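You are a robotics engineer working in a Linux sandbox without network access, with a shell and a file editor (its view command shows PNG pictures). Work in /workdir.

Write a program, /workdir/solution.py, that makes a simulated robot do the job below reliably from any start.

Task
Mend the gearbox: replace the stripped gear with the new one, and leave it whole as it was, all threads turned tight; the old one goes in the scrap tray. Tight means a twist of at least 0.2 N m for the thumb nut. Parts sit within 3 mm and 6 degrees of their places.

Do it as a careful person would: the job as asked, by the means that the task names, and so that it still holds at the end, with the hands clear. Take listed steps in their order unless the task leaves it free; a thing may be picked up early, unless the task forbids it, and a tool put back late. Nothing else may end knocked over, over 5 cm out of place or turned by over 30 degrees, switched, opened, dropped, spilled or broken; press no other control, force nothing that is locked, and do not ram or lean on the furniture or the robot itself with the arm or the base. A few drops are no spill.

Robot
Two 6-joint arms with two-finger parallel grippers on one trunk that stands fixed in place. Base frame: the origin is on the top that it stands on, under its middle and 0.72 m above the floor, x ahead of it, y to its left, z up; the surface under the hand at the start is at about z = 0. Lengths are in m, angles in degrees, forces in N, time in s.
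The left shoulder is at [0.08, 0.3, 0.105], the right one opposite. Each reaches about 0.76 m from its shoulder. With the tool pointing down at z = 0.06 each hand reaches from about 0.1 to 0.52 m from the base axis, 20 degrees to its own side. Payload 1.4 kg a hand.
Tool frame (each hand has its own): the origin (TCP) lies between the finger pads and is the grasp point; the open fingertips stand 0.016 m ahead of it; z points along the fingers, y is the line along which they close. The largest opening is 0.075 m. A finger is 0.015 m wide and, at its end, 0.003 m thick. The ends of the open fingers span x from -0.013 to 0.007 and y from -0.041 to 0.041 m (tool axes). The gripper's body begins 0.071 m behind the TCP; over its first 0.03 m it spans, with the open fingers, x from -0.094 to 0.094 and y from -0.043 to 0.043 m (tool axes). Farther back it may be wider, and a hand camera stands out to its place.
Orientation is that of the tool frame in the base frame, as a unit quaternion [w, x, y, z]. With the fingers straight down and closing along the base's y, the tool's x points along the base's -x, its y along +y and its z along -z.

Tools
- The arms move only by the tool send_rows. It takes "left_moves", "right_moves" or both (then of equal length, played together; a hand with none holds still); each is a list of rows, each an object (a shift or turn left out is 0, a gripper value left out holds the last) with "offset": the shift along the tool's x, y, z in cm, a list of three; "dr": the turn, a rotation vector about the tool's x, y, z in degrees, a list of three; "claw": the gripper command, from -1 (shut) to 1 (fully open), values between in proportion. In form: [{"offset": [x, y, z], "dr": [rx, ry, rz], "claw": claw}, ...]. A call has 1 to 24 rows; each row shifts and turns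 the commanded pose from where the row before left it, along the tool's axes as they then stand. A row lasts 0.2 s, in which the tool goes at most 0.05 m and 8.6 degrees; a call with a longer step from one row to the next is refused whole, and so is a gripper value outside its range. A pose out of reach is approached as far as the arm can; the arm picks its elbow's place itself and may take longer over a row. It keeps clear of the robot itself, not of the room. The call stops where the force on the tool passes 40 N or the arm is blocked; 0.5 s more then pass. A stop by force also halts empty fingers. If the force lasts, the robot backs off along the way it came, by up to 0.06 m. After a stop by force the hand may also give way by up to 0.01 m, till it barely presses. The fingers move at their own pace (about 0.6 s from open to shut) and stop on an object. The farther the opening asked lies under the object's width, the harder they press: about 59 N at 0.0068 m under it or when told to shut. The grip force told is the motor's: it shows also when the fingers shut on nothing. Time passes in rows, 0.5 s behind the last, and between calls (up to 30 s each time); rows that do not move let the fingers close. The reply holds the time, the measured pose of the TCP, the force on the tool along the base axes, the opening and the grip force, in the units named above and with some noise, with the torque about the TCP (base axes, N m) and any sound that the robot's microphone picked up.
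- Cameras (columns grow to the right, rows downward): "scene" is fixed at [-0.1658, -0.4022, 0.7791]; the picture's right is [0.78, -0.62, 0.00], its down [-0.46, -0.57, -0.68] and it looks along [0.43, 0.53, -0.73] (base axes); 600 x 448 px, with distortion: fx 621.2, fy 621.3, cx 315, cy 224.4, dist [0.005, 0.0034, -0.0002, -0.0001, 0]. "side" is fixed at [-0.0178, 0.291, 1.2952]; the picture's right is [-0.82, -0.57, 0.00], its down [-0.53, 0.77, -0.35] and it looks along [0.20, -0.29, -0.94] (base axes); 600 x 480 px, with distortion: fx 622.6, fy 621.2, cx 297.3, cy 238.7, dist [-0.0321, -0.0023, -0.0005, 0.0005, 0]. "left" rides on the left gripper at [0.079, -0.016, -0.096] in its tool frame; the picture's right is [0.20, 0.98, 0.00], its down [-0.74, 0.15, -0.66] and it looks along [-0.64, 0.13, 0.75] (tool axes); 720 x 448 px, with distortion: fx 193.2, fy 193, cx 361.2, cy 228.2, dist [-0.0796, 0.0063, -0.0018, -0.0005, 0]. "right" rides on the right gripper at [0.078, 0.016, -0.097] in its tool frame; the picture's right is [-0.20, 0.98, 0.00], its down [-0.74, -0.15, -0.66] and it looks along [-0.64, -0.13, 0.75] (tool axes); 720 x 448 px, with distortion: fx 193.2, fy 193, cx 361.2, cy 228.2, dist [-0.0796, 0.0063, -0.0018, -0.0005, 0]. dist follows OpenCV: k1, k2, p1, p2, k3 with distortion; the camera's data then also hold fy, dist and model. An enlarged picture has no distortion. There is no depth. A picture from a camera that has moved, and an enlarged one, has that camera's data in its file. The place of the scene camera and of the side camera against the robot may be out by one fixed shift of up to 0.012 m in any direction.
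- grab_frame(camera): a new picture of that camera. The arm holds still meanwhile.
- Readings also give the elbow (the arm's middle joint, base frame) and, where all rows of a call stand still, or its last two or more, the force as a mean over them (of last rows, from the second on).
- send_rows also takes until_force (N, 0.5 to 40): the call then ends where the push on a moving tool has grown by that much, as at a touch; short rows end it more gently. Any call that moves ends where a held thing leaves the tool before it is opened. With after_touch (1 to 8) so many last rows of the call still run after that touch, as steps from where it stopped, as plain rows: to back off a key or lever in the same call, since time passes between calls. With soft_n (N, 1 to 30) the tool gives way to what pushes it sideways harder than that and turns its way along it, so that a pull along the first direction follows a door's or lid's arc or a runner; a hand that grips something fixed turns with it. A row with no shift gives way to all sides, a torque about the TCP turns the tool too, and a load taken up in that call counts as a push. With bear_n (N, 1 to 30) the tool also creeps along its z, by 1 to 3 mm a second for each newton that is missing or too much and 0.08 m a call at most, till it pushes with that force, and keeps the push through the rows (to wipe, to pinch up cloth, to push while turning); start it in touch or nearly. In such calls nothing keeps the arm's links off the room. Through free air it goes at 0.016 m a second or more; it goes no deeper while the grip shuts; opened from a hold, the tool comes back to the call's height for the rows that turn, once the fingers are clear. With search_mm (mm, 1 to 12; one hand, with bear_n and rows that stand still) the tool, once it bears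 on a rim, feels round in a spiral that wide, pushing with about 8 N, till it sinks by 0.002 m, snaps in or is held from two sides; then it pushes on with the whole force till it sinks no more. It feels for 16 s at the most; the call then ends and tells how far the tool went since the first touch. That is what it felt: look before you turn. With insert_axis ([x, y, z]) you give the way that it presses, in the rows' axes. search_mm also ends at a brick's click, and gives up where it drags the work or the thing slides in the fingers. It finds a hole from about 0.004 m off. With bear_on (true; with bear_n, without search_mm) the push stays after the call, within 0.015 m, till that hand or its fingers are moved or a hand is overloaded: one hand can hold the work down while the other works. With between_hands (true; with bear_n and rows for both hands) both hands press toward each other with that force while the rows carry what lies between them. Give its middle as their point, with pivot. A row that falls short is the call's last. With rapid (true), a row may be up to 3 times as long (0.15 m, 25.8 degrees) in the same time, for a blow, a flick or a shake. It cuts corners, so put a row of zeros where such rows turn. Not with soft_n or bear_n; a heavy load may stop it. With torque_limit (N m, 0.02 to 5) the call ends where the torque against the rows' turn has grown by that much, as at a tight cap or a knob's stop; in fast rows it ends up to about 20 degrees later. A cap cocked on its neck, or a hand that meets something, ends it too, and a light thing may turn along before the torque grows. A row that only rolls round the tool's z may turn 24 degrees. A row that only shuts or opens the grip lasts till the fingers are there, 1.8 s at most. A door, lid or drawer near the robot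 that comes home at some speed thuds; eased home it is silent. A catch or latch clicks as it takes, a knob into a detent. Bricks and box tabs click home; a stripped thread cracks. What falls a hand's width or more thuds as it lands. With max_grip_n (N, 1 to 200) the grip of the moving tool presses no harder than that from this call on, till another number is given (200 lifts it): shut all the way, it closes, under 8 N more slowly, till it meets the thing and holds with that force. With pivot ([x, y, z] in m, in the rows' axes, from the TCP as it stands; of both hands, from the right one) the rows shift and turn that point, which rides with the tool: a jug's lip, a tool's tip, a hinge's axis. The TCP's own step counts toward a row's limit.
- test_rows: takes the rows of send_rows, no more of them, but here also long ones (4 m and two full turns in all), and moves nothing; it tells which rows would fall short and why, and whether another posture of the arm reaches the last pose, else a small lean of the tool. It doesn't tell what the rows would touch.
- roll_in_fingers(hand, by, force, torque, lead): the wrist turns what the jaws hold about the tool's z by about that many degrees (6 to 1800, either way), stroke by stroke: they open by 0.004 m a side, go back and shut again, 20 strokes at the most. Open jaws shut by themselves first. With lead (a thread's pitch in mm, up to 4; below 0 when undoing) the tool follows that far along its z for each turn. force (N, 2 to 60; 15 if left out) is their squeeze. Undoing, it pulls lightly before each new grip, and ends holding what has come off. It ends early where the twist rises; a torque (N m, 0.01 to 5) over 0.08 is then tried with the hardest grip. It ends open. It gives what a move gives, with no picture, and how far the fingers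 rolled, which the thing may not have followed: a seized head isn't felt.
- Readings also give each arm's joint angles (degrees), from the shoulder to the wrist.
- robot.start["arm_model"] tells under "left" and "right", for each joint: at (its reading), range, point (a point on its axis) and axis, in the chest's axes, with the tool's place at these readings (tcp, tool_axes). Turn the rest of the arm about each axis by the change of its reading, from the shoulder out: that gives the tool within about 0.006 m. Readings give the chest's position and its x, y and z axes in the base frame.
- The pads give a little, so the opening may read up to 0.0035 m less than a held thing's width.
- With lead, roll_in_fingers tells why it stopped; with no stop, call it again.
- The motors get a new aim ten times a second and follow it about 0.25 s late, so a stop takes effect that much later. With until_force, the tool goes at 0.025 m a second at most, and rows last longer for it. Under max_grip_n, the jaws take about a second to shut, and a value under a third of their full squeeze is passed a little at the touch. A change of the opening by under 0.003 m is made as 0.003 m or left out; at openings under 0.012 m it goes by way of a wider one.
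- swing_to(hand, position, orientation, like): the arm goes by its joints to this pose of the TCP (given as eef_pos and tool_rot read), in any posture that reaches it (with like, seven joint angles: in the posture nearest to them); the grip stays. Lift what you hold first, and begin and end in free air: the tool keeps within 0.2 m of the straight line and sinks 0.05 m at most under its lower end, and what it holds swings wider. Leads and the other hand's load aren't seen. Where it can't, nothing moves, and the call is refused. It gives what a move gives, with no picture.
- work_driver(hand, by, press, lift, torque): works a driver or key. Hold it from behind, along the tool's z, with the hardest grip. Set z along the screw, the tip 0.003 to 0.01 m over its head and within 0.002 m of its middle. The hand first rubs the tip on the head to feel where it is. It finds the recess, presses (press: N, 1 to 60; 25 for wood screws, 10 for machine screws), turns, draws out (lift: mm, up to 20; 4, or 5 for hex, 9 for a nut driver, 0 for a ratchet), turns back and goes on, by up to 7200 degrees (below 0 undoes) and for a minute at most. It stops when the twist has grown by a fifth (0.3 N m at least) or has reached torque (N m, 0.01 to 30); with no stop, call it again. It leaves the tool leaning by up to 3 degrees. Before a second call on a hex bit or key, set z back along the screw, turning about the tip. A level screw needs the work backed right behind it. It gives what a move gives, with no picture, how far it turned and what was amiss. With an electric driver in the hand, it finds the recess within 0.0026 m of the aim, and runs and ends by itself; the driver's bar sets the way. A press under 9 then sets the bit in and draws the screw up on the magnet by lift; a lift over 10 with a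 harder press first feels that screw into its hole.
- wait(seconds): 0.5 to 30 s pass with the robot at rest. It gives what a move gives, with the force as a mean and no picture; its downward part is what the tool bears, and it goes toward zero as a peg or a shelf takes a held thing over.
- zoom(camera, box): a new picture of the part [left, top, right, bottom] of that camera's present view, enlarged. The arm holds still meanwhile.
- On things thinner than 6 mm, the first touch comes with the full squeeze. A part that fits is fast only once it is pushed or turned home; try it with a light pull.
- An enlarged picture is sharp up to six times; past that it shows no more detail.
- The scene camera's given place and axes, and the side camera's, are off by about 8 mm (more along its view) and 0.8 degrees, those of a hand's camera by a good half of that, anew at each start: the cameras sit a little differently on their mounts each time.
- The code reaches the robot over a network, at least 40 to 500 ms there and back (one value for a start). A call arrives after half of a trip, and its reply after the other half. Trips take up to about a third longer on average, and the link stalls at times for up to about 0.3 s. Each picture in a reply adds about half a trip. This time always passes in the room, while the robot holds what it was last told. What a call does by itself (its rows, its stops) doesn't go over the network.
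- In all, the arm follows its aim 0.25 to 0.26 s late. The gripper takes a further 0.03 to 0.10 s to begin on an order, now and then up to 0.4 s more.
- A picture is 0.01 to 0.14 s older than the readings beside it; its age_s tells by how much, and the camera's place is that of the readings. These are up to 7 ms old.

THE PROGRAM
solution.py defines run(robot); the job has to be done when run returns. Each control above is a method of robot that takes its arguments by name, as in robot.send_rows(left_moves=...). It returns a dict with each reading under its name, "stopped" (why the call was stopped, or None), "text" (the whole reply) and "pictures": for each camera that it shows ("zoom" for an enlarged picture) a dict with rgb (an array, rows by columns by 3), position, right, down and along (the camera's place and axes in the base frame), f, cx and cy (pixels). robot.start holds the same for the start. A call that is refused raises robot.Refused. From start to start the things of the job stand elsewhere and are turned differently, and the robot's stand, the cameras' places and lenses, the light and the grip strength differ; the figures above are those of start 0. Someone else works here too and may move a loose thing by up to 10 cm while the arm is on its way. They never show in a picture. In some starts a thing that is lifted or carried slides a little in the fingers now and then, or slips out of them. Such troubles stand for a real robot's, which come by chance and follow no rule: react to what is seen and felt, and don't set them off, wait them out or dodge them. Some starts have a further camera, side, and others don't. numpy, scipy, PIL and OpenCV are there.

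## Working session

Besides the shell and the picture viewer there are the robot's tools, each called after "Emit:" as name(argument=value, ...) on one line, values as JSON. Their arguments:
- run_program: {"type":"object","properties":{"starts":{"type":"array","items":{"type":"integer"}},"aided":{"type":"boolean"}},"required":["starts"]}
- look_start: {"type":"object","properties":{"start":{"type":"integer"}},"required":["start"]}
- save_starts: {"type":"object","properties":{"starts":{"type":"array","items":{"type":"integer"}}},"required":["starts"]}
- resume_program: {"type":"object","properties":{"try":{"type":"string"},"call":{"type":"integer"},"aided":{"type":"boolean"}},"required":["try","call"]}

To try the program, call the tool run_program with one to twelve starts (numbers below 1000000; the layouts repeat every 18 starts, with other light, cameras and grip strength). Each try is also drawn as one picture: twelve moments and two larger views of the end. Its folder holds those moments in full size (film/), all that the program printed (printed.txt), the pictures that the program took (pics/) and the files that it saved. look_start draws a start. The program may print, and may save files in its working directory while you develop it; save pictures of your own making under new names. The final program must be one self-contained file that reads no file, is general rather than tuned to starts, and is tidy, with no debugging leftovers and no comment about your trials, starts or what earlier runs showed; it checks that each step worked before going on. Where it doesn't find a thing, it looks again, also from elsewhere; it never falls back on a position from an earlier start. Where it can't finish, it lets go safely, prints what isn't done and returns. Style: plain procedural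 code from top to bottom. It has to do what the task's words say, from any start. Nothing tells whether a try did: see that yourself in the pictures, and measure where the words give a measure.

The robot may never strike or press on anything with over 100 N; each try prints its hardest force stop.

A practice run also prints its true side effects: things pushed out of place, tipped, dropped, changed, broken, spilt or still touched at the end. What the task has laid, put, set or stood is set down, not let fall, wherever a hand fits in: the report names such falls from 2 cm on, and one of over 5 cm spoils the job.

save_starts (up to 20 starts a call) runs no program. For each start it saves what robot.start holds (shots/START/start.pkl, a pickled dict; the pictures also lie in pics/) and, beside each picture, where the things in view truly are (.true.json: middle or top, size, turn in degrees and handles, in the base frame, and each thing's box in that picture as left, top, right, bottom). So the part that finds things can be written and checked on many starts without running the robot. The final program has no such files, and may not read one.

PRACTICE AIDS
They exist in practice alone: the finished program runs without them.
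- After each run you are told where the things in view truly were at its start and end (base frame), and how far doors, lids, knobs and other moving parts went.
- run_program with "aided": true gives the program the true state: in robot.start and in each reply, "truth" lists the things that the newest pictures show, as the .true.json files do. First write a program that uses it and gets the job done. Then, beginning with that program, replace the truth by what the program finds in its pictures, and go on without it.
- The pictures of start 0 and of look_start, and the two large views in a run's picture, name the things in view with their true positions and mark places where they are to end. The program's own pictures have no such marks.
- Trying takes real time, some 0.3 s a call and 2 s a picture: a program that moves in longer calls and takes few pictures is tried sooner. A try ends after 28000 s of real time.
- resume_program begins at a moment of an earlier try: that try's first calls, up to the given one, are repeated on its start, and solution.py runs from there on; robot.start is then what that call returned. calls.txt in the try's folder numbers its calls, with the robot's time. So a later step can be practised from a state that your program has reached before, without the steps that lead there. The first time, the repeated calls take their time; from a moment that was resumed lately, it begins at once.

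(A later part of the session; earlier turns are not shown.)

```bash
cd /workdir && cat src/a_geom.py src/b_shapes.py src/c_parts.py
```

```text
"""Mends the winch gearbox: strips it down, swaps the green gear and builds it up again.

Every hand camera is first located against its own fingers. Edge models of the parts are then
fitted to its pictures, which gives the true place of the hand against the gearbox and of the
part in the hand. Model sizes are in mm, everything else is in m and radians.
"""
import itertools

import cv2
import numpy as np
from scipy.spatial import ConvexHull, cKDTree
from scipy.spatial.transform import Rotation

MM = 0.001
DEG = np.pi / 180
HANDS = ('left', 'right')
JOINTS = [0, 1, 3, 4, 5, 6]
EYE = np.eye(4)


# ---------------------------------------------------------------- poses and arm kinematics

def turn(vector):
    return cv2.Rodrigues(np.array(vector, float))[0]


def pose(R, p):
    T = np.eye(4)
    T[:3, :3] = R
    T[:3, 3] = p
    return T


def shift(x=0., y=0., z=0., yaw=0.):
    return pose(turn([0, 0, yaw]), [x, y, z])


def inv(T):
    return pose(T[:3, :3].T, -T[:3, :3].T @ T[:3, 3])


def apply(T, points):
    return np.asarray(points) @ T[:3, :3].T + T[:3, 3]


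def twist(v):
    return pose(turn(v[3:]), v[:3])


def untwist(T):
    return np.r_[T[:3, 3], Rotation.from_matrix(T[:3, :3]).as_rotvec()]


def yaw_of(T):
    return np.arctan2(T[1, 0] - T[0, 1], T[0, 0] + T[1, 1])


def tilt_of(T):
    return np.arccos(np.clip(T[2, 2], -1, 1))


def wrap(angle, period=2 * np.pi):
    return (angle + period / 2) % period - period / 2


def raised(T, height):
    return shift(z=height) @ T


def pointing_down(x, y, z, yaw=0., pitch=0.):
    """Tool pose; at yaw 0 the camera is on the robot's side, and pitch leans the fingers away from it."""
    return pose(turn([0, 0, yaw]) @ turn([0, np.pi - pitch, 0]), [x, y, z])


def forward(arm, q):
    """Tool poses and Jacobians for rows of joint angles."""
    R = np.tile(np.eye(3), (len(q), 1, 1))
    p = np.zeros((len(q), 3))
    axes, points = [], []
    for i in range(6):
        axis, point = arm['axis'][i], arm['point'][i]
        K = np.cross(np.eye(3), axis)
        angle = (q[:, i] - arm['at'][i])[:, None, None]
        axes.append(R @ axis)
        points.append(R @ point + p)
        R = R @ (np.eye(3) + np.sin(angle) * K + (1 - np.cos(angle)) * (K @ K))
        p = points[-1] - R @ point
    T = np.tile(EYE, (len(q), 1, 1))
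    T[:, :3, :3] = R @ arm['tool'][:3, :3]
    T[:, :3, 3] = R @ arm['tool'][:3, 3] + p
    axes, points = np.stack(axes, 2), np.stack(points, 2)
    return T, np.concatenate([np.cross(axes, T[:, :3, 3, None] - points, axis=1), axes], 1)


def tool_at(arm, q):
    return forward(arm, q[None])[0][0]


def pose_errors(goals, T):
    spin = Rotation.from_matrix(goals[:, :3, :3] @ T[:, :3, :3].transpose(0, 2, 1)).as_rotvec()
    return np.c_[goals[:, :3, 3] - T[:, :3, 3], spin]


def inverse(arm, goals, seed=None, margin=DEG):
    """True joint angles for tool poses. At a joint's end the orientation gives way, not the place."""
    goals = np.asarray(goals)
    low = arm['range'][:, 0] + arm['offset'] + margin
    high = arm['range'][:, 1] + arm['offset'] - margin
    if seed is None:
        away = goals[:, :2, 3] - 0.044 * goals[:, :2, 0] - arm['point'][0, :2]
        bearing = np.arctan2(away[:, 1], away[:, 0])
        roll = wrap(np.arctan2(-goals[:, 0, 1], goals[:, 1, 1]) - bearing)
        seed = np.tile(np.array([0, 20, 90, 70, 90, 0]) * DEG, (len(goals), 1))
        seed[:, 0] = bearing * np.sign(arm['axis'][0, 2])
        seed[:, 5] = roll * np.sign(arm['axis'][5, 2])
    q = np.clip(np.broadcast_to(seed, (len(goals), 6)), low, high)
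    weight = np.array([1, 1, 1, .02, .02, .02])
    for _ in range(25):
        T, J = forward(arm, q)
        error = pose_errors(goals, T) * weight
        J = J * weight[:, None]
        free = np.ones(q.shape, bool)
        for _ in range(2):
            A = J * free[:, None]
            At = A.transpose(0, 2, 1)
            step = np.linalg.solve(At @ A + 1e-6 * np.eye(6), At @ error[..., None])[..., 0]
            free &= ~((q <= low) & (step < 0) | (q >= high) & (step > 0))
        largest = np.abs(step).max(1, keepdims=True)
        q = np.clip(q + step * np.minimum(1, .3 / (largest + 1e-12)), low, high)
        if largest.max() < 1e-5:
            break
    return q, pose_errors(goals, forward(arm, q)[0])


# ---------------------------------------------------------------- shapes
# A shape is a list of features: edges (points and directions), cylinder flanks and convex solids.

def circle(r, z, x=0., count=24, phase=0.):
    angle = phase + np.arange(count) * 2 * np.pi / count
    return np.c_[x + r * np.cos(angle), r * np.sin(angle), np.full(count, z)]


def line(corners, step=2., closed=False):
    corners = np.asarray(corners, float)
    if closed:
        corners = np.vstack([corners, corners[:1]])
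    points, directions = [], []
    for a, b in zip(corners[:-1], corners[1:]):
        length = np.linalg.norm(b - a)
        count = max(1, round(length / step))
        points.append(a + (b - a) * ((np.arange(count) + .5) / count)[:, None])
        directions.append(np.tile((b - a) / length, (count, 1)))
    return {'points': np.vstack(points) * MM, 'directions': np.vstack(directions)}


def ring(r, z, x=0., count=48):
    points = circle(r, z, count=count)
    return {'points': (points + [x, 0, 0]) * MM, 'directions': np.cross([0, 0, 1], points) / r}


def frame(a, b, z, x=0., cut=0., step=2.):
    edge = line([[a, b, z], [-a, b, z], [-a, -b, z], [a, -b, z]], step, True)
    keep = (np.abs(edge['points'][:, :2]) < np.array([a - cut, b - cut]) * MM).any(1)
    return {'points': edge['points'][keep] + [x * MM, 0, 0], 'directions': edge['directions'][keep]}


def flank(r, z0, z1, x=0.):
    return {'flank': np.array([r, z0, z1, x]) * MM}


def solid(corners):
    corners = np.asarray(corners, float) * MM
    return {'planes': np.unique(ConvexHull(corners).equations.round(7), axis=0)}


def drum(r, z0, z1, x=0.):
    feature = solid(np.vstack([circle(r - .15, z0 + .15, x), circle(r - .15, z1 - .15, x)]))
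    levels = np.linspace(z0, z1, 2 + int((z1 - z0) / 10))
    feature['skin'] = np.vstack([circle(r, z, x, int(6 + r)) for z in levels]) * MM
    return feature


def rim(r, *levels):
    """Outermost points that hide nothing, such as the tips of teeth."""
    return {'skin': np.vstack([circle(r, z, count=30) for z in levels]) * MM}


def slab(a, b, z0, z1, x=0.):
    feature = solid([[x + i * (a - .15), j * (b - .15), z]
                     for i in (-1, 1) for j in (-1, 1) for z in (z0 + .15, z1 - .15)])
    feature['skin'] = frame(a, b, z1, x, step=6.)['points']
    return feature


def on_finger(side, opening, points):
    return [[x, side * (opening / 2 / MM + y), z] for x, y, z in points]


def finger_shape(opening):
    """The edges of the finger ends that the hand camera sees."""
    outline = (((-2.5, 0, 16), (5.5, 0, 16)), ((7, .5, 15.2), (7, 2.2, 15.2)), ((-5, 0, 14.3), (-25, 0, -7.5)),
               ((7, 2.95, 13.5), (7, 7.6, -12)), ((7.3, 9.3, -17), (7.7, 19.5, -41.7)))
    core = [(x, y, z) for z, back, thick in ((15, -3, 2), (-12, -28, 7)) for x in (back, 6.6) for y in (.3, thick)]
    shape = []
    for side in (-1, 1):
        shape += [line(on_finger(side, opening, edge), .5 if edge[0][2] > 15 else 1.5) for edge in outline]
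        shape.append(solid(on_finger(side, opening, core)))
    return shape


FINGER = ((16, -4, 3), (-13, -31, 8), (-37, -56, 18), (-47, -95, 23), (-71, -95, 29))  # z, back and thickness
WRIST = [slab(30, 30, -206, -146, -62)]


def hand_shape(opening, grow=0.):
    """Solids of the fingers and of the gripper's body."""
    shape = [slab(52, 43, -116, -71, -42)]
    for side, levels in itertools.product((-1, 1), zip(FINGER, FINGER[1:])):
        corners = [(x, y, z + grow * (z > 0)) for z, back, thick in levels
                   for x in (back - grow, 7.5 + grow) for y in (-grow, thick + grow)]
        shape.append(solid(on_finger(side, opening, corners)))
    return shape


def whole_hand(opening):
    return hand_shape(opening) + [drum(34, -230, -116, -44), slab(64, 36, -132, -86, 44)]


def lowest_of_hand(poses, opening):
    """How low the hand reaches at these poses, with a margin round all but the fingertips."""
    finger = [(x, y, z) for x, z, thick in ((7, 16, 3), (-4, 16, 3), (-97, -43, 27)) for y in (0, thick)]
    camera = [(x, y, z) for x, z in ((91, -85), (109, -103)) for y in (-36, 36)]
    corners = np.array(on_finger(1, opening, finger) + on_finger(-1, opening, finger) + camera) * MM
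    return (poses[..., 2, :3] @ corners.T).min(-1) + poses[..., 2, 3]


# ---------------------------------------------------------------- the parts
# The gearbox's x axis runs from the motor to the spool; each part's origin is the middle of its foot.

X_NUT, X_MOTOR, X_BLUE, X_GREEN, X_RED = 112., -67., -24.5, 18., 60.5


def toothed(profile, count, z, step):
    """An outline that repeats a profile of (angle in degrees, radius) count times."""
    corners = [[r * np.cos(a), r * np.sin(a), z] for k in range(count)
               for a, r in ((angle * DEG + 2 * np.pi * k / count, r) for angle, r in profile)]
    return line(corners, step, True)


BASE = [frame(129.6, 39.6, 14.3), slab(130, 40, 0, 14),
        ring(27.6, 23.1, X_RED, 72), drum(27.3, 14, 22.4, X_RED), flank(8.8, 26, 53, X_RED),
        drum(8.9, 22, 55, X_RED), drum(7.3, 55, 74.5, X_RED), drum(5.8, 75, 93, X_RED),
        ring(8, 24.2, X_BLUE, 24), drum(8, 14, 24, X_BLUE)]
for x_pin in (-X_NUT, X_NUT):
    BASE += [flank(8, 16, 54, x_pin), ring(7.9, 56.7, x_pin, 32), ring(4.2, 56.7, x_pin, 24),
             ring(2, 76.7, x_pin, 16), drum(7.9, 14, 56, x_pin), drum(2.7, 56, 76, x_pin)]
for x_pin in (X_BLUE, X_GREEN):
    BASE += [ring(3, 63.7, x_pin, 20), ring(4.1, 62.1, x_pin, 24), flank(4, 26, 60, x_pin),
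             drum(4, 14, 62.4, x_pin)]
SHAFT_HEX = [line(circle(4.2, 94.5, count=6), 1., True), line(circle(6.3, 92, count=6), 1., True)]
SHAFT_HEX += [line([corner, corner + [0, 0, 14]], 1.5) for corner in circle(6.3, 77, count=6)]

COVER = [frame(127.8, 23.7, 7.4, cut=4.6), frame(127.9, 24.1, 0.9, cut=4.6), slab(128, 24, 0.4, 7.2),
         frame(23.5, 23.5, 14.1, X_MOTOR, 3), frame(23.4, 23.4, 7.4, X_MOTOR, 3),
         slab(22.6, 22.6, 7, 13.8, X_MOTOR), ring(8.7, 7.5, X_RED, 32),
         ring(5.5, 7.5, X_BLUE, 24), ring(5.5, 7.5, X_GREEN, 24)]
SPOOL = [ring(21, 25.7, count=64), ring(21.1, 18.6), ring(21.1, 0.6), drum(21, 19, 25.4), drum(21, 0.5, 3.5),
         drum(17, 3.5, 19)]
SPOOL_HEX = [line(circle(6.8, 25.7, count=6), 1., True)]
MOTOR = [ring(16.6, 93.1), flank(17.1, 50, 91), ring(17.1, 85.8), ring(17.1, 75.1), ring(17.1, 57.4),
         drum(16.6, 47, 92.8), drum(17, 47, 92), slab(18.4, 18.4, 29.5, 46.3), drum(3, 11, 29), drum(12, 0, 11)]
MOTOR_BLOCK = [frame(18.8, 18.8, 46.3, cut=2, step=2.5), frame(18.6, 18.6, 29.5, cut=2, step=1.2)]
MOTOR_BLOCK += [line([[x, y, 31], [x, y, 45]], 1.2) for x in (-18.6, 18.6) for y in (-18.6, 18.6)]
COLLAR = [ring(11.9, 10), ring(11.8, 0.7), ring(8.4, 10.5), flank(11.8, 1.5, 9), drum(11.9, 0.8, 9.9)]
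SPACER = [ring(8.1, 9.7), ring(8.1, 0.4), ring(5.3, 10.3, count=32), flank(8, 1.5, 9), drum(7.9, 0.7, 10.2)]
NUT = [ring(3.4, 14.5, count=24), drum(12.2, 4.4, 13.9), drum(7.9, .5, 4.4)]
NUT_LOBES = [toothed(((0, 13.6), (7, 12.4), (15.5, 12.4)), 16, 14.5, 1.2)]
GEAR = [ring(9, 30.8), ring(5.3, 31.4, count=32), flank(8.8, 21, 30), ring(27.6, 19.3, count=120),
        drum(8.9, 19, 30.8), drum(27.3, 10, 18.8), drum(14, 0, 10)]

# What a part shows besides when it does not stand upright.
SPOOL_FALLEN = [ring(20.9, 3.3), flank(21, 19, 25.4), flank(21, .4, 3.2), flank(17.2, 5, 17),
                line(circle(6.6, .3, count=6), 1., True), line(circle(8, 0, count=6), 1., True)]
MOTOR_FALLEN = [flank(3, 12, 28), flank(13.7, 1, 10)]
NUT_FALLEN = [toothed(((0, 13.7), (9, 12.6), (13.5, 12.6)), 16, 4.4, 1.2), flank(13.1, 5.5, 13.5), flank(8, .5, 4),
              ring(8.1, 0, count=64), ring(3.3, .3, count=24), rim(13.5, 4.4, 14.4)]
GEAR_FALLEN = [ring(27.6, 10, count=120), ring(5, 0, count=32), rim(31.8, 10, 19),
               toothed(((0, 14), (6, 11.8), (7, 9.5), (23, 9.5), (24, 11.8)), 12, 0, 1.5)]

TRAY = np.vstack([frame(75, 55, z, step=8.)['points'] for z in (10, 30)])
LEAFLET = np.array([[x, y, z] for z in np.linspace(0, .265, 19) for x in np.linspace(-.21, .21, 22)
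                    for y in ([.4 * z, .193 - .33 * z] if abs(x) > .2 else [.4 * z])])


def part_kind(body, fallen, colours, seat, entry, width, tip, waist, height, girth=None, radius=None, weight=.3,
              detail=(), period=360, free=True):
    """seat: x and z in the gearbox. entry: height of its foot when it comes clear of the gearbox.
    width and tip: its thickness and the fingertips' height where it is gripped standing; girth and waist: the
    same when it has fallen over. detail: edges that repeat every period degrees. free: any turn about z will do."""
    return {'body': body, 'fallen': fallen, 'detail': list(detail), 'period': period * DEG, 'free': free,
            'colours': colours, 'seat': shift(seat[0] * MM, 0, seat[1] * MM), 'entry': entry * MM,
            'width': width * MM, 'tip': tip * MM, 'girth': (girth or width) * MM, 'waist': np.array([0, 0, waist * MM]),
            'height': height * MM, 'radius': (radius or (girth or width) / 2) * MM, 'weight': weight}


def nut_kind(x, tip):
    return part_kind(NUT, NUT_FALLEN, ['yellow'], (x, 63), entry=77, width=27.5, tip=tip, waist=9, height=14,
                     weight=.4, detail=NUT_LOBES, period=22.5)


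def gear_kind(colour, seat):
    return part_kind(GEAR, GEAR_FALLEN, [colour], seat, entry=64, width=18, tip=23, waist=14.5, height=31, girth=64,
                     period=30)


KINDS = {
    'spool': part_kind(SPOOL, SPOOL_FALLEN, ['grey', 'yellow'], (X_RED, 75), entry=94.5, width=42, tip=9, waist=19,
                       height=26, detail=SPOOL_HEX, period=60, free=False),
    'motor': part_kind(MOTOR, MOTOR_FALLEN, ['black', 'yellow'], (X_MOTOR, 34), entry=70, width=34, tip=58, waist=66,
                       height=96, radius=27, weight=2.6, detail=MOTOR_BLOCK, period=90, free=False),
    'collar': part_kind(COLLAR, [ring(8.4, -.3)], ['yellow'], (X_RED, 63), entry=94.5, width=24, tip=3, waist=5,
                        height=10, weight=.1),
    'nut by the motor': nut_kind(-X_NUT, 8),
    'nut by the spool': nut_kind(X_NUT, 5),
    'cover': part_kind(COVER, [], ['grey'], (0, 56), entry=94.5, width=48.6, tip=1, waist=4, height=14, radius=130,
                       weight=1.9, free=False),
    'spacer': part_kind(SPACER, [ring(5.3, -.2, count=32)], ['black'], (X_GREEN, 45), entry=64, width=15.8, tip=3.5,
                        waist=5, height=10, weight=0),
    'blue gear': gear_kind('blue', (X_BLUE, 24)),
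    'stripped gear': gear_kind('dull green', (X_GREEN, 14)),
    'new gear': gear_kind('green', (X_GREEN, 14)),
}
NUTS = ('nut by the motor', 'nut by the spool')
SNAPPING = ('motor', 'spool')


def seated(shape, seat):
    """A part's shape in the gearbox's frame."""
    move = seat[:3, 3]
    moved = []
    for feature in shape:
        feature = dict(feature)
        for key in ('points', 'skin'):
            if key in feature:
                feature[key] = feature[key] + move
        if 'flank' in feature:
            feature['flank'] = feature['flank'] + [0, move[2], move[2], move[0]]
        if 'planes' in feature:
            planes = feature['planes']
            feature['planes'] = np.c_[planes[:, :3], planes[:, 3] - planes[:, :3] @ move]
        moved.append(feature)
    return moved


def skin_of(shape):
    return np.vstack([feature['skin'] for feature in shape if 'skin' in feature])


def heights_of(name, T):
    """The heights of the part's lowest and highest points at the pose T."""
    z = apply(T, skin_of(KINDS[name]['body'] + KINDS[name]['fallen']))[:, 2]
    return (T[2, 3] if tilt_of(T) < DEG else z.min()), z.max()


def waist_of(name, T):
    return apply(T, KINDS[name]['waist'])
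```

```bash
cd /workdir && cat src/d_vision.py src/da_colour.py
```

```text
# ---------------------------------------------------------------- fitting shapes to pictures
# A body is a shape with its pose in the camera's frame.

def camera_pose(pic):
    axes = np.array([pic['right'], pic['down'], pic['along']]).T
    return pose(Rotation.from_matrix(axes).as_matrix(), pic['position'])


def project(pic, points):
    depth = np.maximum(points[..., 2], 1e-3)
    x, y = points[..., 0] / depth, points[..., 1] / depth
    if 'dist' in pic:
        k1, k2, p1, p2 = pic['dist'][:4]
        r = np.minimum(x * x + y * y, 9.)
        k = 1 + k1 * r + k2 * r * r
        x, y = x * k + 2 * p1 * x * y + p2 * (r + 2 * x * x), y * k + p1 * (r + 2 * y * y) + 2 * p2 * x * y
    return np.stack([pic['cx'] + pic['f'] * x, pic['cy'] + pic.get('fy', pic['f']) * y], -1)


def in_picture(pic, points, pixels):
    height, width = pic['rgb'].shape[:2]
    return (points[..., 2] > .02) & (pixels > 3).all(-1) & (pixels < [width - 4, height - 4]).all(-1)


def edges_of(shape, eye):
    points, directions = [np.zeros((0, 3))], [np.zeros((0, 3))]
    for feature in shape:
        if 'points' in feature:
            points.append(feature['points'])
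            directions.append(feature['directions'])
        elif 'flank' in feature:
            r, z0, z1, x = feature['flank']
            away = eye[:2] - [x, 0]
            spread = np.arccos(min(1, r / np.linalg.norm(away)))
            z = np.linspace(z0, z1, 2 + int((z1 - z0) / .0012))
            for angle in np.arctan2(away[1], away[0]) + np.array([-spread, spread]):
                points.append(np.c_[0 * z + x + r * np.cos(angle), 0 * z + r * np.sin(angle), z])
                directions.append(np.tile([0, 0, 1.], (len(z), 1)))
    return np.vstack(points), np.vstack(directions)


def hidden(points, bodies):
    covered = np.zeros(len(points), bool)
    for shape, T in bodies:
        back = inv(T)
        local = apply(back, points)
        for planes in (feature['planes'] for feature in shape if 'planes' in feature):
            start = local @ planes[:, :3].T + planes[:, 3]
            slope = planes[:, :3] @ back[:3, 3] + planes[:, 3] - start
            cross = -start / np.where(np.abs(slope) < 1e-12, 1e-12, slope)
            enter = np.maximum(np.where(slope < 0, cross, 0).max(1), 0)
            covered |= enter < np.minimum(np.where(slope >= 0, cross, 1).min(1), 1)
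    return covered


def seen_edges(pic, shape, T, others):
    """Visible edge points in the shape's frame, their pixels and their normals in the picture."""
    local, directions = edges_of(shape, inv(T)[:3, 3])
    points = apply(T, local)
    pixels = project(pic, points)
    keep = in_picture(pic, points, pixels)
    keep[keep] = ~hidden(points[keep], [(shape, T)] + others)
    along = project(pic, apply(T, local[keep] + 1e-4 * directions[keep])) - pixels[keep]
    along /= np.linalg.norm(along, axis=1, keepdims=True) + 1e-12
    return local[keep], pixels[keep], np.c_[-along[:, 1], along[:, 0]]


def sample(image, pixels):
    pixels = pixels.astype(np.float32)
    return cv2.remap(image, pixels[..., 0], pixels[..., 1], cv2.INTER_LINEAR, borderMode=cv2.BORDER_REPLICATE)


def tones(pic):
    if 'tones' not in pic:
        pic['tones'] = cv2.GaussianBlur(np.sqrt(pic['rgb'].astype(np.float32) + 12), (0, 0), .7)
    return pic['tones']


def edge_marks(pic, pixels, normals, reach):
    """Where each normal crosses an edge of the picture, and how clear that edge is."""
    steps = np.arange(-reach - 2., reach + 3)
    across = pixels[:, None] + normals[:, None] * steps[:, None]
    along = np.c_[normals[:, 1], -normals[:, 0]][:, None]
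    profile = sum(sample(tones(pic), across + k * along) for k in (-1.2, 0, 1.2)) / 3
    slope = np.linalg.norm(profile[:, 2:] - profile[:, :-2], axis=2) / 2
    a, b, c = slope[:, :-2], slope[:, 1:-1], slope[:, 2:]
    peak = (b > a) & (b >= c)
    at = steps[2:-2] + np.where(peak, .5 * (a - c) / np.minimum(a - 2 * b + c, -1e-9), 0)
    return at, np.where(peak, b ** 2 / (b ** 2 + .35 ** 2), 0)


def fit_edges(pic, shape, T, others, expected, spread, reaches):
    """Pulls the shape onto the picture's edges; spread is how far it may be from the expected pose."""
    prior = np.diag(1 / np.asarray(spread, float) ** 2)
    for reach in reaches:
        local, pixels, normals = seen_edges(pic, shape, T, others)
        if len(local) < 12:
            return {'T': T, 'info': np.zeros((6, 6)), 'share': 0., 'good': 0., 'score': -1.}
        at, clear = edge_marks(pic, pixels, normals, reach)
        J = np.stack([((project(pic, apply(T @ twist(v), local)) - pixels) * normals).sum(1) / 1e-5
                      for v in np.eye(6) * 1e-5], 1)
        gone = untwist(inv(expected) @ T)
        step = np.zeros(6)
        for width in np.geomspace(reach / 2, max(.7, reach / 6), 6):
            votes = clear * np.exp(-.5 * ((at - (J @ step)[:, None]) / width) ** 2)
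            total = votes.sum(1)
            weight = total / (total + .25) / (4 * width ** 2)
            info = J.T @ (J * weight[:, None])
            pull = J.T @ (weight * (votes * at).sum(1) / (total + 1e-9))
            step = np.linalg.solve(info + prior, pull - prior @ gone)
        T = T @ twist(step)
    good = (clear * np.exp(-.5 * (at - (J @ step)[:, None]) ** 2)).max(1)
    gone = untwist(inv(expected) @ T)
    return {'T': T, 'info': info, 'share': good.mean(), 'good': good.sum(),
            'score': good.sum() / (len(good) + 10) - .003 * gone @ prior @ gone}


def slide_to_match(pic, shape, T, others, span):
    """Moves the shape across the view, by up to span pixels, to where the edges run as it has them."""
    local, pixels, normals = seen_edges(pic, shape, T, others)
    if len(local) < 12:
        return T
    if 'grain' not in pic:
        half = cv2.resize(tones(pic), None, fx=.5, fy=.5, interpolation=cv2.INTER_AREA)
        gx, gy = cv2.Sobel(half, cv2.CV_32F, 1, 0) / 8, cv2.Sobel(half, cv2.CV_32F, 0, 1) / 8
        grain = np.dstack([(gx * gx - gy * gy).sum(2), 2 * (gx * gy).sum(2)])
        pic['grain'] = cv2.GaussianBlur(grain / ((gx * gx + gy * gy).sum(2) + .16)[..., None], (0, 0), .8)
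    n = max(2, int(span / 2))
    grain = np.pad(pic['grain'], ((n, n), (n, n), (0, 0)))
    wanted = np.c_[normals[:, 0] ** 2 - normals[:, 1] ** 2, 2 * normals.prod(1)].astype(np.float32)
    score = sum(grain[y:y + 2 * n + 1, x:x + 2 * n + 1] @ k
                for (x, y), k in zip(np.round(pixels / 2 - .25).astype(int), wanted))
    y, x = np.unravel_index(score.argmax(), score.shape)
    depth = np.median(apply(T, local)[:, 2])
    return shift(*(2 * np.array([x - n, y - n]) * depth / pic['f'])) @ T


def find_shape(pic, shape, guesses, others, spread, span):
    """The best fit from several guesses; span is how far off they may be, in m."""
    fits = []
    for guess in guesses:
        pixels = min(150, span * pic['f'] / max(.08, guess[2, 3]))
        for T in (guess, slide_to_match(pic, shape, guess, others, pixels)):
            fits.append(fit_edges(pic, shape, T, others, guess, spread, (9, 5, 3)))
        if span > .02:
            fits.append(fit_edges(pic, shape, T, others, guess, spread, (26, 15, 9, 5, 3)))
    return max(fits, key=lambda fit: fit['score'])


# ---------------------------------------------------------------- finding things by their colours
# A look is a list of (colour, weight, points); the points of one entry lie at one height.

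CELL = .004
GRID = np.dstack(np.meshgrid(np.arange(0, .68, CELL), np.arange(-.7, .7, CELL), indexing='ij'))


def colours(pic):
    """Soft masks for each colour, judged against the table's wood."""
    if 'colours' not in pic:
        red, green, blue = np.log(cv2.GaussianBlur(pic['rgb'].astype(np.float32), (0, 0), .6) + 8).transpose(2, 0, 1)
        warm, cold = red - green, blue - green
        wood = (warm > .1) & (warm < .5) & (cold > -.9) & (cold < -.2) & (green > 4)
        wood[len(wood) // 2:] = False
        warm, cold, light = (channel - np.median(channel[wood]) if wood.any() else channel - np.median(channel)
                             for channel in (warm, cold, green))

        def within(value, low, high, soft):
            return np.clip(np.minimum(value - low, high - value) / soft + .5, 0, 1)

        grey = within(cold, .13, .65, .1) * within(warm, -.33, .05, .1)
        masks = {'red': within(warm, .55, 9, .3),
                 'green': within(warm, -9, -.55, .2) * within(cold, -9, .05, .3),
                 'dull green': within(warm, -.75, -.27, .12) * within(cold, -.25, .4, .2),
                 'blue': within(cold, .7, 9, .3) * within(warm, -9, -.3, .2),
                 'yellow': within(cold, -9, -.45, .25) * within(warm, -.2, .45, .2),
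                 'grey': grey * within(light, -1.4, 9, .4),
                 'black': within(light, -9, -1, .4) * within(warm, -.35, .15, .15),
                 'wood': within(cold, -.55, .11, .1) * within(warm, -.11, .33, .1) * within(light, -1.2, 9, .4)}
        printed = cv2.dilate(np.maximum(masks['blue'], masks['dull green']), np.ones((25, 25)))
        pic['colours'] = dict(masks, thing=1 - masks['wood'], printed=printed, ground=masks['wood'] + masks['red'],
                              table=masks['wood'] * within(light, -.5, 9, .15))
    return pic['colours']


def patch(colour, weight, radii, z, x=0.):
    return colour, weight, np.vstack([circle(r, z, x, 4 + int(r / 2)) for r in radii]) * MM


def strip(colour, weight, corners, step=12., closed=False):
    return colour, weight, line(corners, step, closed)['points']


def border(colour, weight, a, b, z):
    return colour, weight, frame(a, b, z, step=14.)['points']


def round_look(colour, radius, z):
    return [patch(colour, 2, (.45 * radius, .8 * radius), z), patch('ground', 1, [radius + 7 + z / 3], 0)]


LOOKS = {
    'gearbox': [border('thing', 3, 125, 35, 14), border('grey', 1, 125, 34, 14), border('wood', 2, 140, 50, 0),
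                patch('red', .7, (20, 26), 22, X_RED)],
    'tray': [border('red', 2, 71, 51, 28), border('red', 1, 45, 25, 4), border('wood', 2, 86, 66, 15)],
    'leaflet': [strip('grey', 2, [[-204, 4, 10], [204, 4, 10]]), strip('grey', 1, [[-204, 60, 150], [204, 60, 150]]),
                strip('printed', .7, [[-150, 45, 110], [150, 45, 110]]), strip('wood', 2, [[-204, -10, 0], [204, -10, 0]]),
                strip('wood', .7, [[-222, 0, 0], [-222, 30, 0]]), strip('wood', .7, [[222, 0, 0], [222, 30, 0]]),
                strip('grey', .7, [[-200, 8, 20], [-180, 8, 20]]), strip('grey', .7, [[200, 8, 20], [180, 8, 20]])],
    'spool': round_look('grey', 21, 25), 'collar': round_look('yellow', 12, 8), 'spacer': round_look('black', 8, 8),
    'nut by the motor': round_look('yellow', 13, 10), 'nut by the spool': round_look('yellow', 13, 10),
    'blue gear': round_look('blue', 29, 19), 'new gear': round_look('green', 29, 19),
    'stripped gear': round_look('dull green', 29, 19),
    'motor': [patch('black', 1, (5, 12), 93), patch('yellow', .5, [14], 72), patch('thing', 2, [10], 40),
              patch('thing', 2, [6], 8), patch('wood', 1, [40], 0)],
    'cover': [border('grey', 2, 122, 18, 7), border('wood', 2, 138, 34, 3)],
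}
YAWS = {'gearbox': np.arange(0, 360, 5), 'tray': np.arange(0, 180, 6), 'leaflet': np.arange(-140, -39, 3),
        'cover': np.arange(0, 180, 4)}


def open_view(pic, bodies):
    """A mask of the picture's pixels that show none of these bodies."""
    height, width = pic['rgb'].shape[:2]
    pixels = np.dstack(np.meshgrid(np.arange(1.5, width, 4), np.arange(1.5, height, 4)))
    lens = np.array([[pic['f'], 0, pic['cx']], [0, pic.get('fy', pic['f']), pic['cy']], [0, 0, 1]])
    rays = cv2.undistortPoints(pixels.reshape(-1, 1, 2), lens, np.array(pic.get('dist', [0.] * 5)))[:, 0]
    clear = ~hidden(np.c_[rays, np.ones(len(rays))], bodies) & (np.linalg.norm(rays, axis=1) < 2.3)
    return cv2.resize(cv2.erode(clear.reshape(pixels.shape[:2]).astype(np.float32), np.ones((3, 3))), (width, height))


def on_grid(pic, camera, mask, colour, z, unknown=.3):
    """A colour's mask laid on the table's grid at height z; unknown stands where the picture does not tell."""
    points = apply(inv(camera), np.dstack([GRID, np.full(GRID.shape[:2], z)]))
    pixels = project(pic, points)
    seen = in_picture(pic, points, pixels) * sample(mask, pixels)
    return (unknown + seen * (sample(colours(pic)[colour], pixels) - unknown)).astype(np.float32)


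def match_look(pic, camera, mask, look, yaws):
    """How well the look fits at each cell of the grid, at its best yaw; and that yaw."""
    pad = int(max(np.linalg.norm(points[:, :2], axis=1).max() for _, _, points in look) / CELL) + 2
    rows, columns = GRID.shape[:2]
    scores = np.zeros((len(yaws), rows, columns), np.float32)
    for colour, weight, points in look:
        layer = cv2.GaussianBlur(on_grid(pic, camera, mask, colour, points[0, 2]), (0, 0), .5)
        layer = np.pad(layer, pad, constant_values=.3)
        for score, yaw in zip(scores, yaws):
            cells = np.round(apply(shift(yaw=yaw), points)[:, :2] / CELL).astype(int) + pad
            score += weight * np.log(sum(layer[i:i + rows, j:j + columns] for i, j in cells) / len(cells) + .03)
    return np.exp(scores.max(0) / sum(weight for _, weight, _ in look)), yaws[scores.argmax(0)]
```

```bash
cd /workdir && cat src/e_arm.py
```

```text
# ---------------------------------------------------------------- what the program knows
# The world is a dict. Its filter holds, for each arm, the lasting and the passing error of the six
# joint readings, and then the gearbox's x, y and yaw.

LASTING = np.array([1.5, 1.5, 2., 2., 2., 2.]) * DEG
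PASSING = np.array([.15, .15, .2, .4, .4, .4]) * DEG
FRICTION = np.array([.3, .55, .55, .38, .45, .48]) * DEG
STIFFNESS = np.array([80., 80, 80, 10, 10, 10])


class Unfinished(Exception):
    """The job cannot be carried on."""


class Setback(Exception):
    """A step has failed, and may be tried anew."""


class NoWay(Setback):
    """By what is known of the table, no move will do."""


def read_pose(reply, hand):
    w, x, y, z = reply[hand + '_tool_rot']
    return pose(Rotation.from_quat([x, y, z, w]).as_matrix(), reply[hand + '_eef_pos'])


def new_world(robot):
    world = {'robot': robot, 'arms': {}, 'parts': {}, 'state': np.zeros(27), 'heard': '',
             'gearbox': 'lost', 'tray': None, 'leaflet': None, 'free': np.zeros(GRID.shape[:2], bool),
             'kept for cover': None,
             'doubt': np.diag(np.r_[LASTING, PASSING, LASTING, PASSING, .05, .05, .3] ** 2)}
    for name in KINDS:
        world['parts'][name] = {'where': 'lost' if name == 'new gear' else 'box', 'rise': 0., 'spin': 0.,
                                'T': shift(.25), 'placed': None, 'blocked': 0}
    chest = np.array(robot.start['chest position'])
    for index, hand in enumerate(HANDS):
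        model = robot.start['arm_model'][hand]
        axis = np.array(model['axis'])[JOINTS]
        tool = Rotation.from_matrix(np.array(model['tool_axes']).T).as_matrix()
        pic = robot.start['pictures'][hand]
        world['arms'][hand] = {
            'hand': hand, 'slot': 12 * index, 'side': 1 - 2 * index,
            'at': np.radians(model['at'])[JOINTS], 'range': np.radians(model['range'])[JOINTS],
            'point': np.array(model['point'])[JOINTS] + chest, 'tool': pose(tool, model['tcp'] + chest),
            'axis': axis / np.linalg.norm(axis, axis=1, keepdims=True),
            'mount': inv(read_pose(robot.start, hand)) @ camera_pose(pic), 'lens': pic,
            'offset': np.zeros(6), 'bias': np.zeros(6), 'lead': np.zeros(6), 'holds': None, 'synced': False,
            'barred': []}
    take_readings(world, robot.start)
    for arm in world['arms'].values():
        arm['sent'] = arm['q'].copy()
    return world


def take_readings(world, reply):
    for hand, arm in world['arms'].items():
        q = np.radians(reply[hand + '_joint angles'])[JOINTS]
        T, J = forward(arm, q[None])
        weight = 1 / np.array([1e-4] * 3 + [1.5e-3] * 3)
        A, error = J[0] * weight[:, None], pose_errors(read_pose(reply, hand)[None], T)[0] * weight
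        arm['q'] = q + np.linalg.solve(A.T @ A + np.eye(6) / 6e-4 ** 2, A.T @ error)
        arm['opening'] = reply[hand + '_opening']
        arm['force'], arm['torque'] = np.array(reply[hand + '_contact_force']), np.array(reply[hand + '_torque'])


def tool_pose(arm):
    """Where the tool truly is."""
    return tool_at(arm, arm['q'] + arm['offset'])


def giving(arm, q, force):
    """How far the joints give way when a force pushes the tool down."""
    return -np.reshape(force, (-1, 1)) * forward(arm, np.atleast_2d(q))[1][:, 2] / STIFFNESS


def sag(arm, q):
    return giving(arm, q, KINDS[arm['holds']]['weight'] if arm['holds'] else 0.).reshape(q.shape)


def aimed_joints(arm):
    """Where the joints would truly be if they had no friction."""
    return arm['sent'] + arm['bias'] + arm['offset'] + sag(arm, arm['sent'])


def aim_of(arm):
    return tool_at(arm, aimed_joints(arm))


def box_pose(world):
    return shift(*world['state'][24:26], 0, world['state'][26])


def set_state(world, state, doubt):
    world['state'], world['doubt'] = state, doubt
    for arm in world['arms'].values():
        arm['offset'] = state[arm['slot']:arm['slot'] + 6] + state[arm['slot'] + 6:arm['slot'] + 12]


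def let_drift(world, arm, travel):
    """The errors of the readings change as the joints travel."""
    keep, noise = np.ones(27), np.zeros(27)
    slot = arm['slot']
    keep[slot + 6:slot + 12] = np.exp(-(travel + .1 * travel.max()) / (6 * DEG))
    noise[slot + 6:slot + 12] = PASSING ** 2 * (1 - keep[slot + 6:slot + 12] ** 2)
    noise[slot:slot + 6] = (.2 * DEG) ** 2 * travel
    set_state(world, world['state'] * keep, world['doubt'] * np.outer(keep, keep) + np.diag(noise))


def box_may_have_moved(world, distance):
    world['doubt'][24:, 24:] += np.diag([distance, distance, 8 * distance]) ** 2


def learn_from_box(world, arm, q, fit):
    """Updates the filter with the gearbox's pose as the arm's camera saw it from joint readings q."""
    def expected(state):
        slot = arm['slot']
        camera = tool_at(arm, q + state[slot:slot + 6] + state[slot + 6:slot + 12]) @ arm['mount']
        return untwist(inv(fit['T']) @ inv(camera) @ shift(*state[24:26], 0, state[26]))

    noise = np.linalg.inv(fit['info'] + np.eye(6)) * 2 + np.diag([1e-4] * 3 + [1e-3] * 3) ** 2
    start, state = world['state'], world['state']
    for _ in range(2):
        error = expected(state)
        H = np.stack([(expected(state + v) - error) / 1e-5 for v in np.eye(27) * 1e-5], 1)
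        surprise = -error - H @ (start - state)
        if surprise @ np.linalg.solve(H @ world['doubt'] @ H.T + noise, surprise) > 40:
            box_may_have_moved(world, np.linalg.norm(surprise[:3]) + .1 * abs(surprise[5]))
        gain = world['doubt'] @ H.T @ np.linalg.inv(H @ world['doubt'] @ H.T + noise)
        state = start + gain @ surprise
    doubt = world['doubt'] - gain @ H @ world['doubt']
    set_state(world, state, (doubt + doubt.T) / 2)


# ---------------------------------------------------------------- moving

def call(world, name, **arguments):
    reply = getattr(world['robot'], name)(**arguments)
    take_readings(world, reply)
    world['heard'] += str(reply.get('heard') or '')
    for arm in world['arms'].values():
        held = arm['holds']
        if held and (arm['opening'] < KINDS[held]['width'] - .008 or 'left the tool' in str(reply['stopped'])):
            lost_aim(arm)
            drop_from_hand(world, arm)
    return reply


def drop_from_hand(world, arm):
    name, arm['holds'] = arm['holds'], None
    part = world['parts'][name]
    part['where'], part['T'] = 'lost', tool_pose(arm) @ part['in hand']
    raise Setback('the %s has left the fingers' % name)


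def lost_aim(arm):
    arm['sent'], arm['lead'], arm['synced'] = arm['q'].copy(), np.zeros(6), False


def sync(world, arm):
    """Rows only add to the commanded pose; this states it outright where it may have drifted."""
    if arm['synced']:
        return
    arm['sent'], arm['lead'] = np.clip(arm['sent'], *(arm['range'] + [DEG / 2, -DEG / 2]).T), np.zeros(6)
    T = tool_at(arm, arm['sent'])
    x, y, z, w = Rotation.from_matrix(T[:3, :3]).as_quat().tolist()
    try:
        call(world, 'swing_to', hand=arm['hand'], position=T[:3, 3].tolist(), orientation=[w, x, y, z],
             like=np.degrees(np.insert(arm['sent'], 2, 0)).tolist())
    except world['robot'].Refused:
        return
    arm['synced'] = True


def play(world, arm, route, claw=None, lead=True, **options):
    """Sends a route of joint commands as rows; tells whether it was stopped on the way.

    With lead, each joint's command runs ahead by what its friction takes."""
    route = np.vstack([arm['sent'], route])
    steps = np.diff(route, axis=0)
    most = np.array([.04, 7.6 * DEG]) * (3 if options.get('rapid') else 1)
    ahead = arm['lead']
    fine = [route[0] + ahead]
    for q, step in zip(route, steps):
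        ahead = np.clip(ahead + 3 * step, -FRICTION, FRICTION) * lead
        start, end = fine[-1], np.clip(q + step + ahead, *(arm['range'] + [DEG / 4, -DEG / 4]).T)
        move = untwist(inv(tool_at(arm, start)) @ tool_at(arm, end))
        count = 1 + int(max(np.linalg.norm(move.reshape(2, 3), axis=1) / most) / 1.1)
        fine += [start + (end - start) * (k + 1) / count for k in range(count)]
    poses = forward(arm, np.array(fine))[0]
    moves = [untwist(inv(a) @ b) for a, b in zip(poses, poses[1:])]
    rows = [{'offset': (100 * move[:3]).round(5).tolist(), 'dr': (move[3:] / DEG).round(5).tolist()} for move in moves]
    if claw is not None:
        rows[0]['claw'] = claw
    let_drift(world, arm, np.maximum(np.ptp(route, axis=0) - 2 * DEG, np.abs(steps.sum(0))))
    for first in range(0, len(rows), 24):
        reply = call(world, 'send_rows', **{arm['hand'] + '_moves': rows[first:first + 24]}, **options)
        if 'would meet' in reply['text']:
            lost_aim(arm)
            arm['barred'].append(poses[-1])
            raise Setback('the robot itself is in the way of the %s hand' % arm['hand'])
        if reply['stopped']:
            lost_aim(arm)
            return True
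    arm['sent'], arm['lead'] = route[-1], fine[-1] - route[-1]
    return False


def commands_for(arm, q):
    return np.clip(q - arm['offset'] - arm['bias'] - sag(arm, q), *(arm['range'] + [DEG / 2, -DEG / 2]).T)


def on_the_way(arm, q0, q1, start, goal, share):
    """True joint angles along a straight line, which bends round the arm's own foot."""
    between = q0 + (q1 - q0) * share
    poses = forward(arm, between)[0]
    poses[:, :3, 3] = start[:3, 3] + (goal[:3, 3] - start[:3, 3]) * share
    away = poses[:-1, :2, 3] - arm['point'][0, :2]
    poses[:-1, :2, 3] += away * np.maximum(0, .13 / np.linalg.norm(away, axis=1, keepdims=True) - 1)
    return inverse(arm, poses, between, DEG / 2)[0]


def route_through(arm, goals, pace):
    """Joint commands for straight lines through true tool poses, at pace m/s."""
    q, start, route = aimed_joints(arm), aim_of(arm), []
    for goal in goals:
        end = inverse(arm, [goal], margin=DEG / 2)[0][0]
        length = np.linalg.norm(goal[:3, 3] - start[:3, 3])
        count = 1 + int(max(length / (.2 * pace), np.abs(end - q).max() / (7 * DEG)))
        share = np.arange(1, count + 1)[:, None] / count
        route.append(commands_for(arm, on_the_way(arm, q, end, start, goal, share)))
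        q, start = end, goal
    return np.vstack(route)


def glide(world, arm, *goals, pace=.15, claw=None, **options):
    sync(world, arm)
    return play(world, arm, route_through(arm, goals, pace), claw, **options)


def go(world, arm, *goals, pace=.15, claw=None):
    """A glide through free air."""
    if glide(world, arm, *goals, pace=pace, claw=claw):
        raise Setback('the %s hand has met something' % arm['hand'])
    arm['bias'] += .1 * np.clip(arm['q'] + arm['offset'] - aimed_joints(arm), -.6 * DEG, .6 * DEG) - .1 * arm['bias']


def quiver(size, count):
    """A fading tremor of the joints, which works their friction off."""
    return size * np.array([(1 - k / count) * (-1) ** k for k in range(count + 1)])[:, None] * [.7, 1, -1, 1, 1, 1]


def settle(world, arm, goal, size=1.5 * DEG, count=14):
    sync(world, arm)
    route = route_through(arm, [goal], .1)
    if play(world, arm, np.vstack([route, route[-1] + quiver(size, count)]), lead=False):
        raise Setback('the %s hand has met something' % arm['hand'])
    arm['bias'] += .5 * np.clip(arm['q'] + arm['offset'] - aimed_joints(arm), -DEG, DEG)


def pushing(arm, goals, force):
    """Joint commands that push down with this force when the tool is held at these poses."""
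    q = inverse(arm, goals, arm['q'] + arm['offset'], DEG / 2)[0]
    return commands_for(arm, q + giving(arm, q, force))


def claw_for(opening):
    return float(np.clip(2 * opening / .075 - 1, -1, 1))


def set_jaws(world, arm, opening, **options):
    call(world, 'send_rows', **{arm['hand'] + '_moves': [{'claw': claw_for(opening)}]}, **options)


# ---------------------------------------------------------------- looking with a hand camera

def zoom_on(world, arm, points):
    """An enlarged picture of points that are given in the tool's frame."""
    lens = arm['lens']
    height, width = lens['rgb'].shape[:2]
    pixels = np.clip(project(lens, apply(inv(arm['mount']), points)), [110, 4], [width - 110, height - 4])
    low, high = pixels.min(0), pixels.max(0)
    size = np.array([1, height / width]) * np.clip(max((high - low) * [1, width / height]) + 16, width / 6, width)
    corner = np.clip((low + high - size) / 2, 0, [width, height] - size)
    box = np.r_[corner, corner + size].round().astype(int).tolist()
    pic = world['robot'].zoom(camera=arm['hand'], box=box)['pictures']['zoom']
    pic['q'] = arm['q'].copy()
    return pic


def hand_body(arm):
    return hand_shape(arm['opening'], 1.2), inv(arm['mount'])


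def locate_camera(world, arm):
    """Finds the camera's true place in the tool's frame from the fingers at two openings."""
    given = inv(arm['mount'])
    ray = given[:3, 3] / np.linalg.norm(given[:3, 3])
    for _ in range(4):
        shots = []
        for opening in (.075, .03):
            set_jaws(world, arm, opening)
            shape = finger_shape(arm['opening'])
            shots.append((zoom_on(world, arm, edges_of(shape, None)[0]), shape))
        guesses = [shift(*ray * depth + [side, 0, 0]) @ given
                   for side in (0, -.012, .012) for depth in (0, -.007, .007, -.014, .014)]
        for span in (.018, .002):
            fits = [find_shape(pic, shape, guesses, [], [.01] * 3 + [.006] * 3, span) for pic, shape in shots]
            guesses = [pose(given[:3, :3], fit['T'][:3, 3]) for fit in fits]
        if min(fit['share'] for fit in fits) > .62 and np.linalg.norm(guesses[0] - guesses[1]) < .002:
            information = np.diag(1 / np.array([.006] * 3 + [.005] * 3) ** 2) + sum(fit['info'] for fit in fits)
            pull = sum(fit['info'] @ untwist(inv(given) @ fit['T']) for fit in fits)
            arm['mount'] = inv(given @ twist(np.linalg.solve(information, pull)))
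            return
        glide(world, arm, shift(-.02, 0, .01) @ aim_of(arm) @ shift(yaw=-.3 * arm['side']))
    raise Unfinished('the %s camera does not show its fingers' % arm['hand'])


def box_shape(world, skip=()):
    shape = list(BASE)
    for name, part in world['parts'].items():
        if part['where'] == 'box' and name not in skip:
            shape += seated(KINDS[name]['body'], raised(KINDS[name]['seat'], part['rise']))
    return shape


def seat_pose(world, name):
    return box_pose(world) @ KINDS[name]['seat'] @ shift(yaw=world['parts'][name]['spin'])


def part_pose(world, name):
    part = world['parts'][name]
    return raised(seat_pose(world, name), part['rise']) if part['where'] == 'box' else part['T']


def bodies_around(world, arm, skip=()):
    """What may hide things from the arm's camera."""
    to_camera = inv(tool_pose(arm) @ arm['mount'])
    bodies = [hand_body(arm)]
    if 'gearbox' not in skip and world['gearbox'] == 'found':
        bodies.append((box_shape(world, skip), to_camera @ box_pose(world)))
    for name, part in world['parts'].items():
        if name not in skip and part['where'] == 'table':
            bodies.append((KINDS[name]['body'], to_camera @ part['T']))
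        elif name not in skip and name == arm['holds']:
            bodies.append((KINDS[name]['body'], inv(arm['mount']) @ part['in hand']))
    return bodies


def look_at_box(world, arm, without=(), widen=True, guess=None):
    """Refines where the gearbox is against the hand; tells whether it is seen there."""
    shape, box = box_shape(world, without), box_pose(world) if guess is None else guess
    pic = zoom_on(world, arm, apply(inv(tool_pose(arm)) @ box, skin_of(shape)))
    expected = inv(tool_pose(arm) @ arm['mount']) @ box
    others = bodies_around(world, arm, ['gearbox'])
    others += [(KINDS[name]['body'], expected @ raised(KINDS[name]['seat'], world['parts'][name]['rise']))
               for name in without]
    span = .008 if widen else .003
    fit = find_shape(pic, shape, [expected], others, [span] * 3 + [4 * span] * 3, span)
    trusted = fit['share'] > .45 and guess is None
    for attempt in range(3 * widen):
        if fit['share'] > .62:
            break
        around = fit['T'] if attempt else expected
        guesses = [shift(*around[:3, 3] * farther) @ around @ shift(yaw=angle * DEG)
                   for farther, angle in ((0, -6), (0, 6), (-.04, 0), (.04, 0), (-.08, 0), (.08, 0))]
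        other = find_shape(pic, shape, guesses, others, [.02] * 3 + [.1] * 3, .03)
        if other['good'] > 1.05 * fit['good']:
            fit, trusted = other, False
        elif attempt or trusted:
            break
    if not (trusted or fit['share'] > .53) or fit['good'] < 80:
        return False
    learn_from_box(world, arm, arm['q'], fit)
    return True


def check_box(world, arm):
    if not look_at_box(world, arm):
        world['gearbox'] = 'lost'
        raise Setback('the gearbox is not where it was')


def part_shape(name, fallen):
    return KINDS[name]['body'] + KINDS[name]['detail'] + KINDS[name]['fallen'] * int(fallen)


def fit_part(pic, name, guess, others, spread, span, fallen=False):
    """Fits a part, trying the turns at which its teeth, lobes or flats may stand."""
    period = KINDS[name]['period']
    turns = [0, -.25, .25, .5] if KINDS[name]['detail'] or fallen and period < np.pi else [0]
    fits = [find_shape(pic, part_shape(name, fallen), [guess @ shift(yaw=k * period)], others, spread, span)
            for k in turns]
    return max(fits + [dict(fits[0], score=fits[0]['score'] + .02)], key=lambda fit: fit['score'])


def look_in_hand(world, arm):
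    """Refines how the held part sits in the fingers; tells whether it is seen there."""
    name = arm['holds']
    part, others = world['parts'][name], [hand_body(arm)]
    pic = zoom_on(world, arm, apply(part['in hand'], skin_of(KINDS[name]['body'])))
    guess, fallen = inv(arm['mount']) @ part['in hand'], tilt_of(part['in hand']) < 145 * DEG
    fit = fit_part(pic, name, guess, others, [.002] * 3 + [2 * DEG] * 2 + [.3], .003, fallen)
    if fit['share'] < .6:
        slid = [inv(arm['mount']) @ twist([0, 0, z, 0, angle * DEG, 0]) @ part['in hand']
                for z in (0, .004) for angle in (0, -8, 8)]
        fits = [fit_part(pic, name, T, others, [.004] * 3 + [6 * DEG] * 2 + [.3], .008, fallen) for T in slid]
        fit = max(fits + [dict(fit, score=fit['score'] + .05)], key=lambda fit: fit['score'])
    if fit['share'] < .4:
        return False
    part['in hand'] = arm['mount'] @ fit['T']
    return True


def upright(T):
    return shift(*T[:3, 3], yaw_of(T))


def is_tipped(T):
    return tilt_of(T) > DEG


def look_at_part(world, arm, name, span=.018):
    """Refines where a loose part is; tells whether it is seen there."""
    part, tipped = world['parts'][name], is_tipped(world['parts'][name]['T'])
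    camera = tool_pose(arm) @ arm['mount']
    skin = skin_of(KINDS[name]['body'])
    skin = skin + span * np.sign(skin - KINDS[name]['waist']) * [1, 1, tipped]
    pic = zoom_on(world, arm, apply(inv(tool_pose(arm)) @ part['T'], skin))
    spread = [span / 2] * 3 + [3 * DEG] * 2 if tipped else [span, span, .003, DEG, DEG]
    fit = fit_part(pic, name, inv(camera) @ part['T'], bodies_around(world, arm, [name]),
                   spread + [.05 if name == 'cover' else .3], span, tipped)
    if fit['share'] < (.4 if tipped else .45):
        return False
    part['T'] = camera @ fit['T'] if tipped else upright(camera @ fit['T'])
    return True


def look_at_seat(world, arm, name, rises=(0, -.003, .003, .007)):
    """Measures how high a part stands over its seat; tells whether it is seen there."""
    part, kind = world['parts'][name], KINDS[name]
    if not look_at_box(world, arm, [name], name != 'cover') and name != 'cover':
        return False
    seat = seat_pose(world, name)
    skin = skin_of(kind['body'])
    skin = skin + .004 * np.sign(skin) + [0, 0, part['rise']]
    pic = zoom_on(world, arm, apply(inv(tool_pose(arm)) @ seat, np.vstack([skin, skin + [0, 0, max(rises)]])))
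    seat = inv(tool_pose(arm) @ arm['mount']) @ seat
    others = bodies_around(world, arm, [name])
    spread = [.0005, .0005, .004, DEG / 2, DEG / 2, .3 if kind['detail'] else .01]
    fits = [fit_part(pic, name, seat @ shift(z=part['rise'] + z), others, spread, .001) for z in rises]
    fit = max(fits, key=lambda fit: fit['score'])
    if fit['share'] < .45 or (inv(seat) @ fit['T'])[2, 3] < -.0025:
        return False
    part['rise'] = (inv(seat) @ fit['T'])[2, 3]
    say('rise', name, part['rise'] * 1000, fit['share'])
    return True


def shaft_turn(world, arm):
    """The turn at which the output shaft's flats stand, if they are seen."""
    shaft = box_pose(world) @ shift(X_RED * MM)
    pic = zoom_on(world, arm, apply(inv(tool_pose(arm)) @ shaft, np.vstack([circle(.015, .07), circle(.015, .1)])))
    guess = inv(tool_pose(arm) @ arm['mount']) @ shaft
    fit = find_shape(pic, SHAFT_HEX + [drum(5.4, 75, 92)], [guess @ shift(yaw=k * 10 * DEG) for k in range(6)],
                     bodies_around(world, arm, ['gearbox']), [.001] * 3 + [.002] * 2 + [.3], .001)
    return yaw_of(inv(guess) @ fit['T']) if fit['share'] > .4 else None
```

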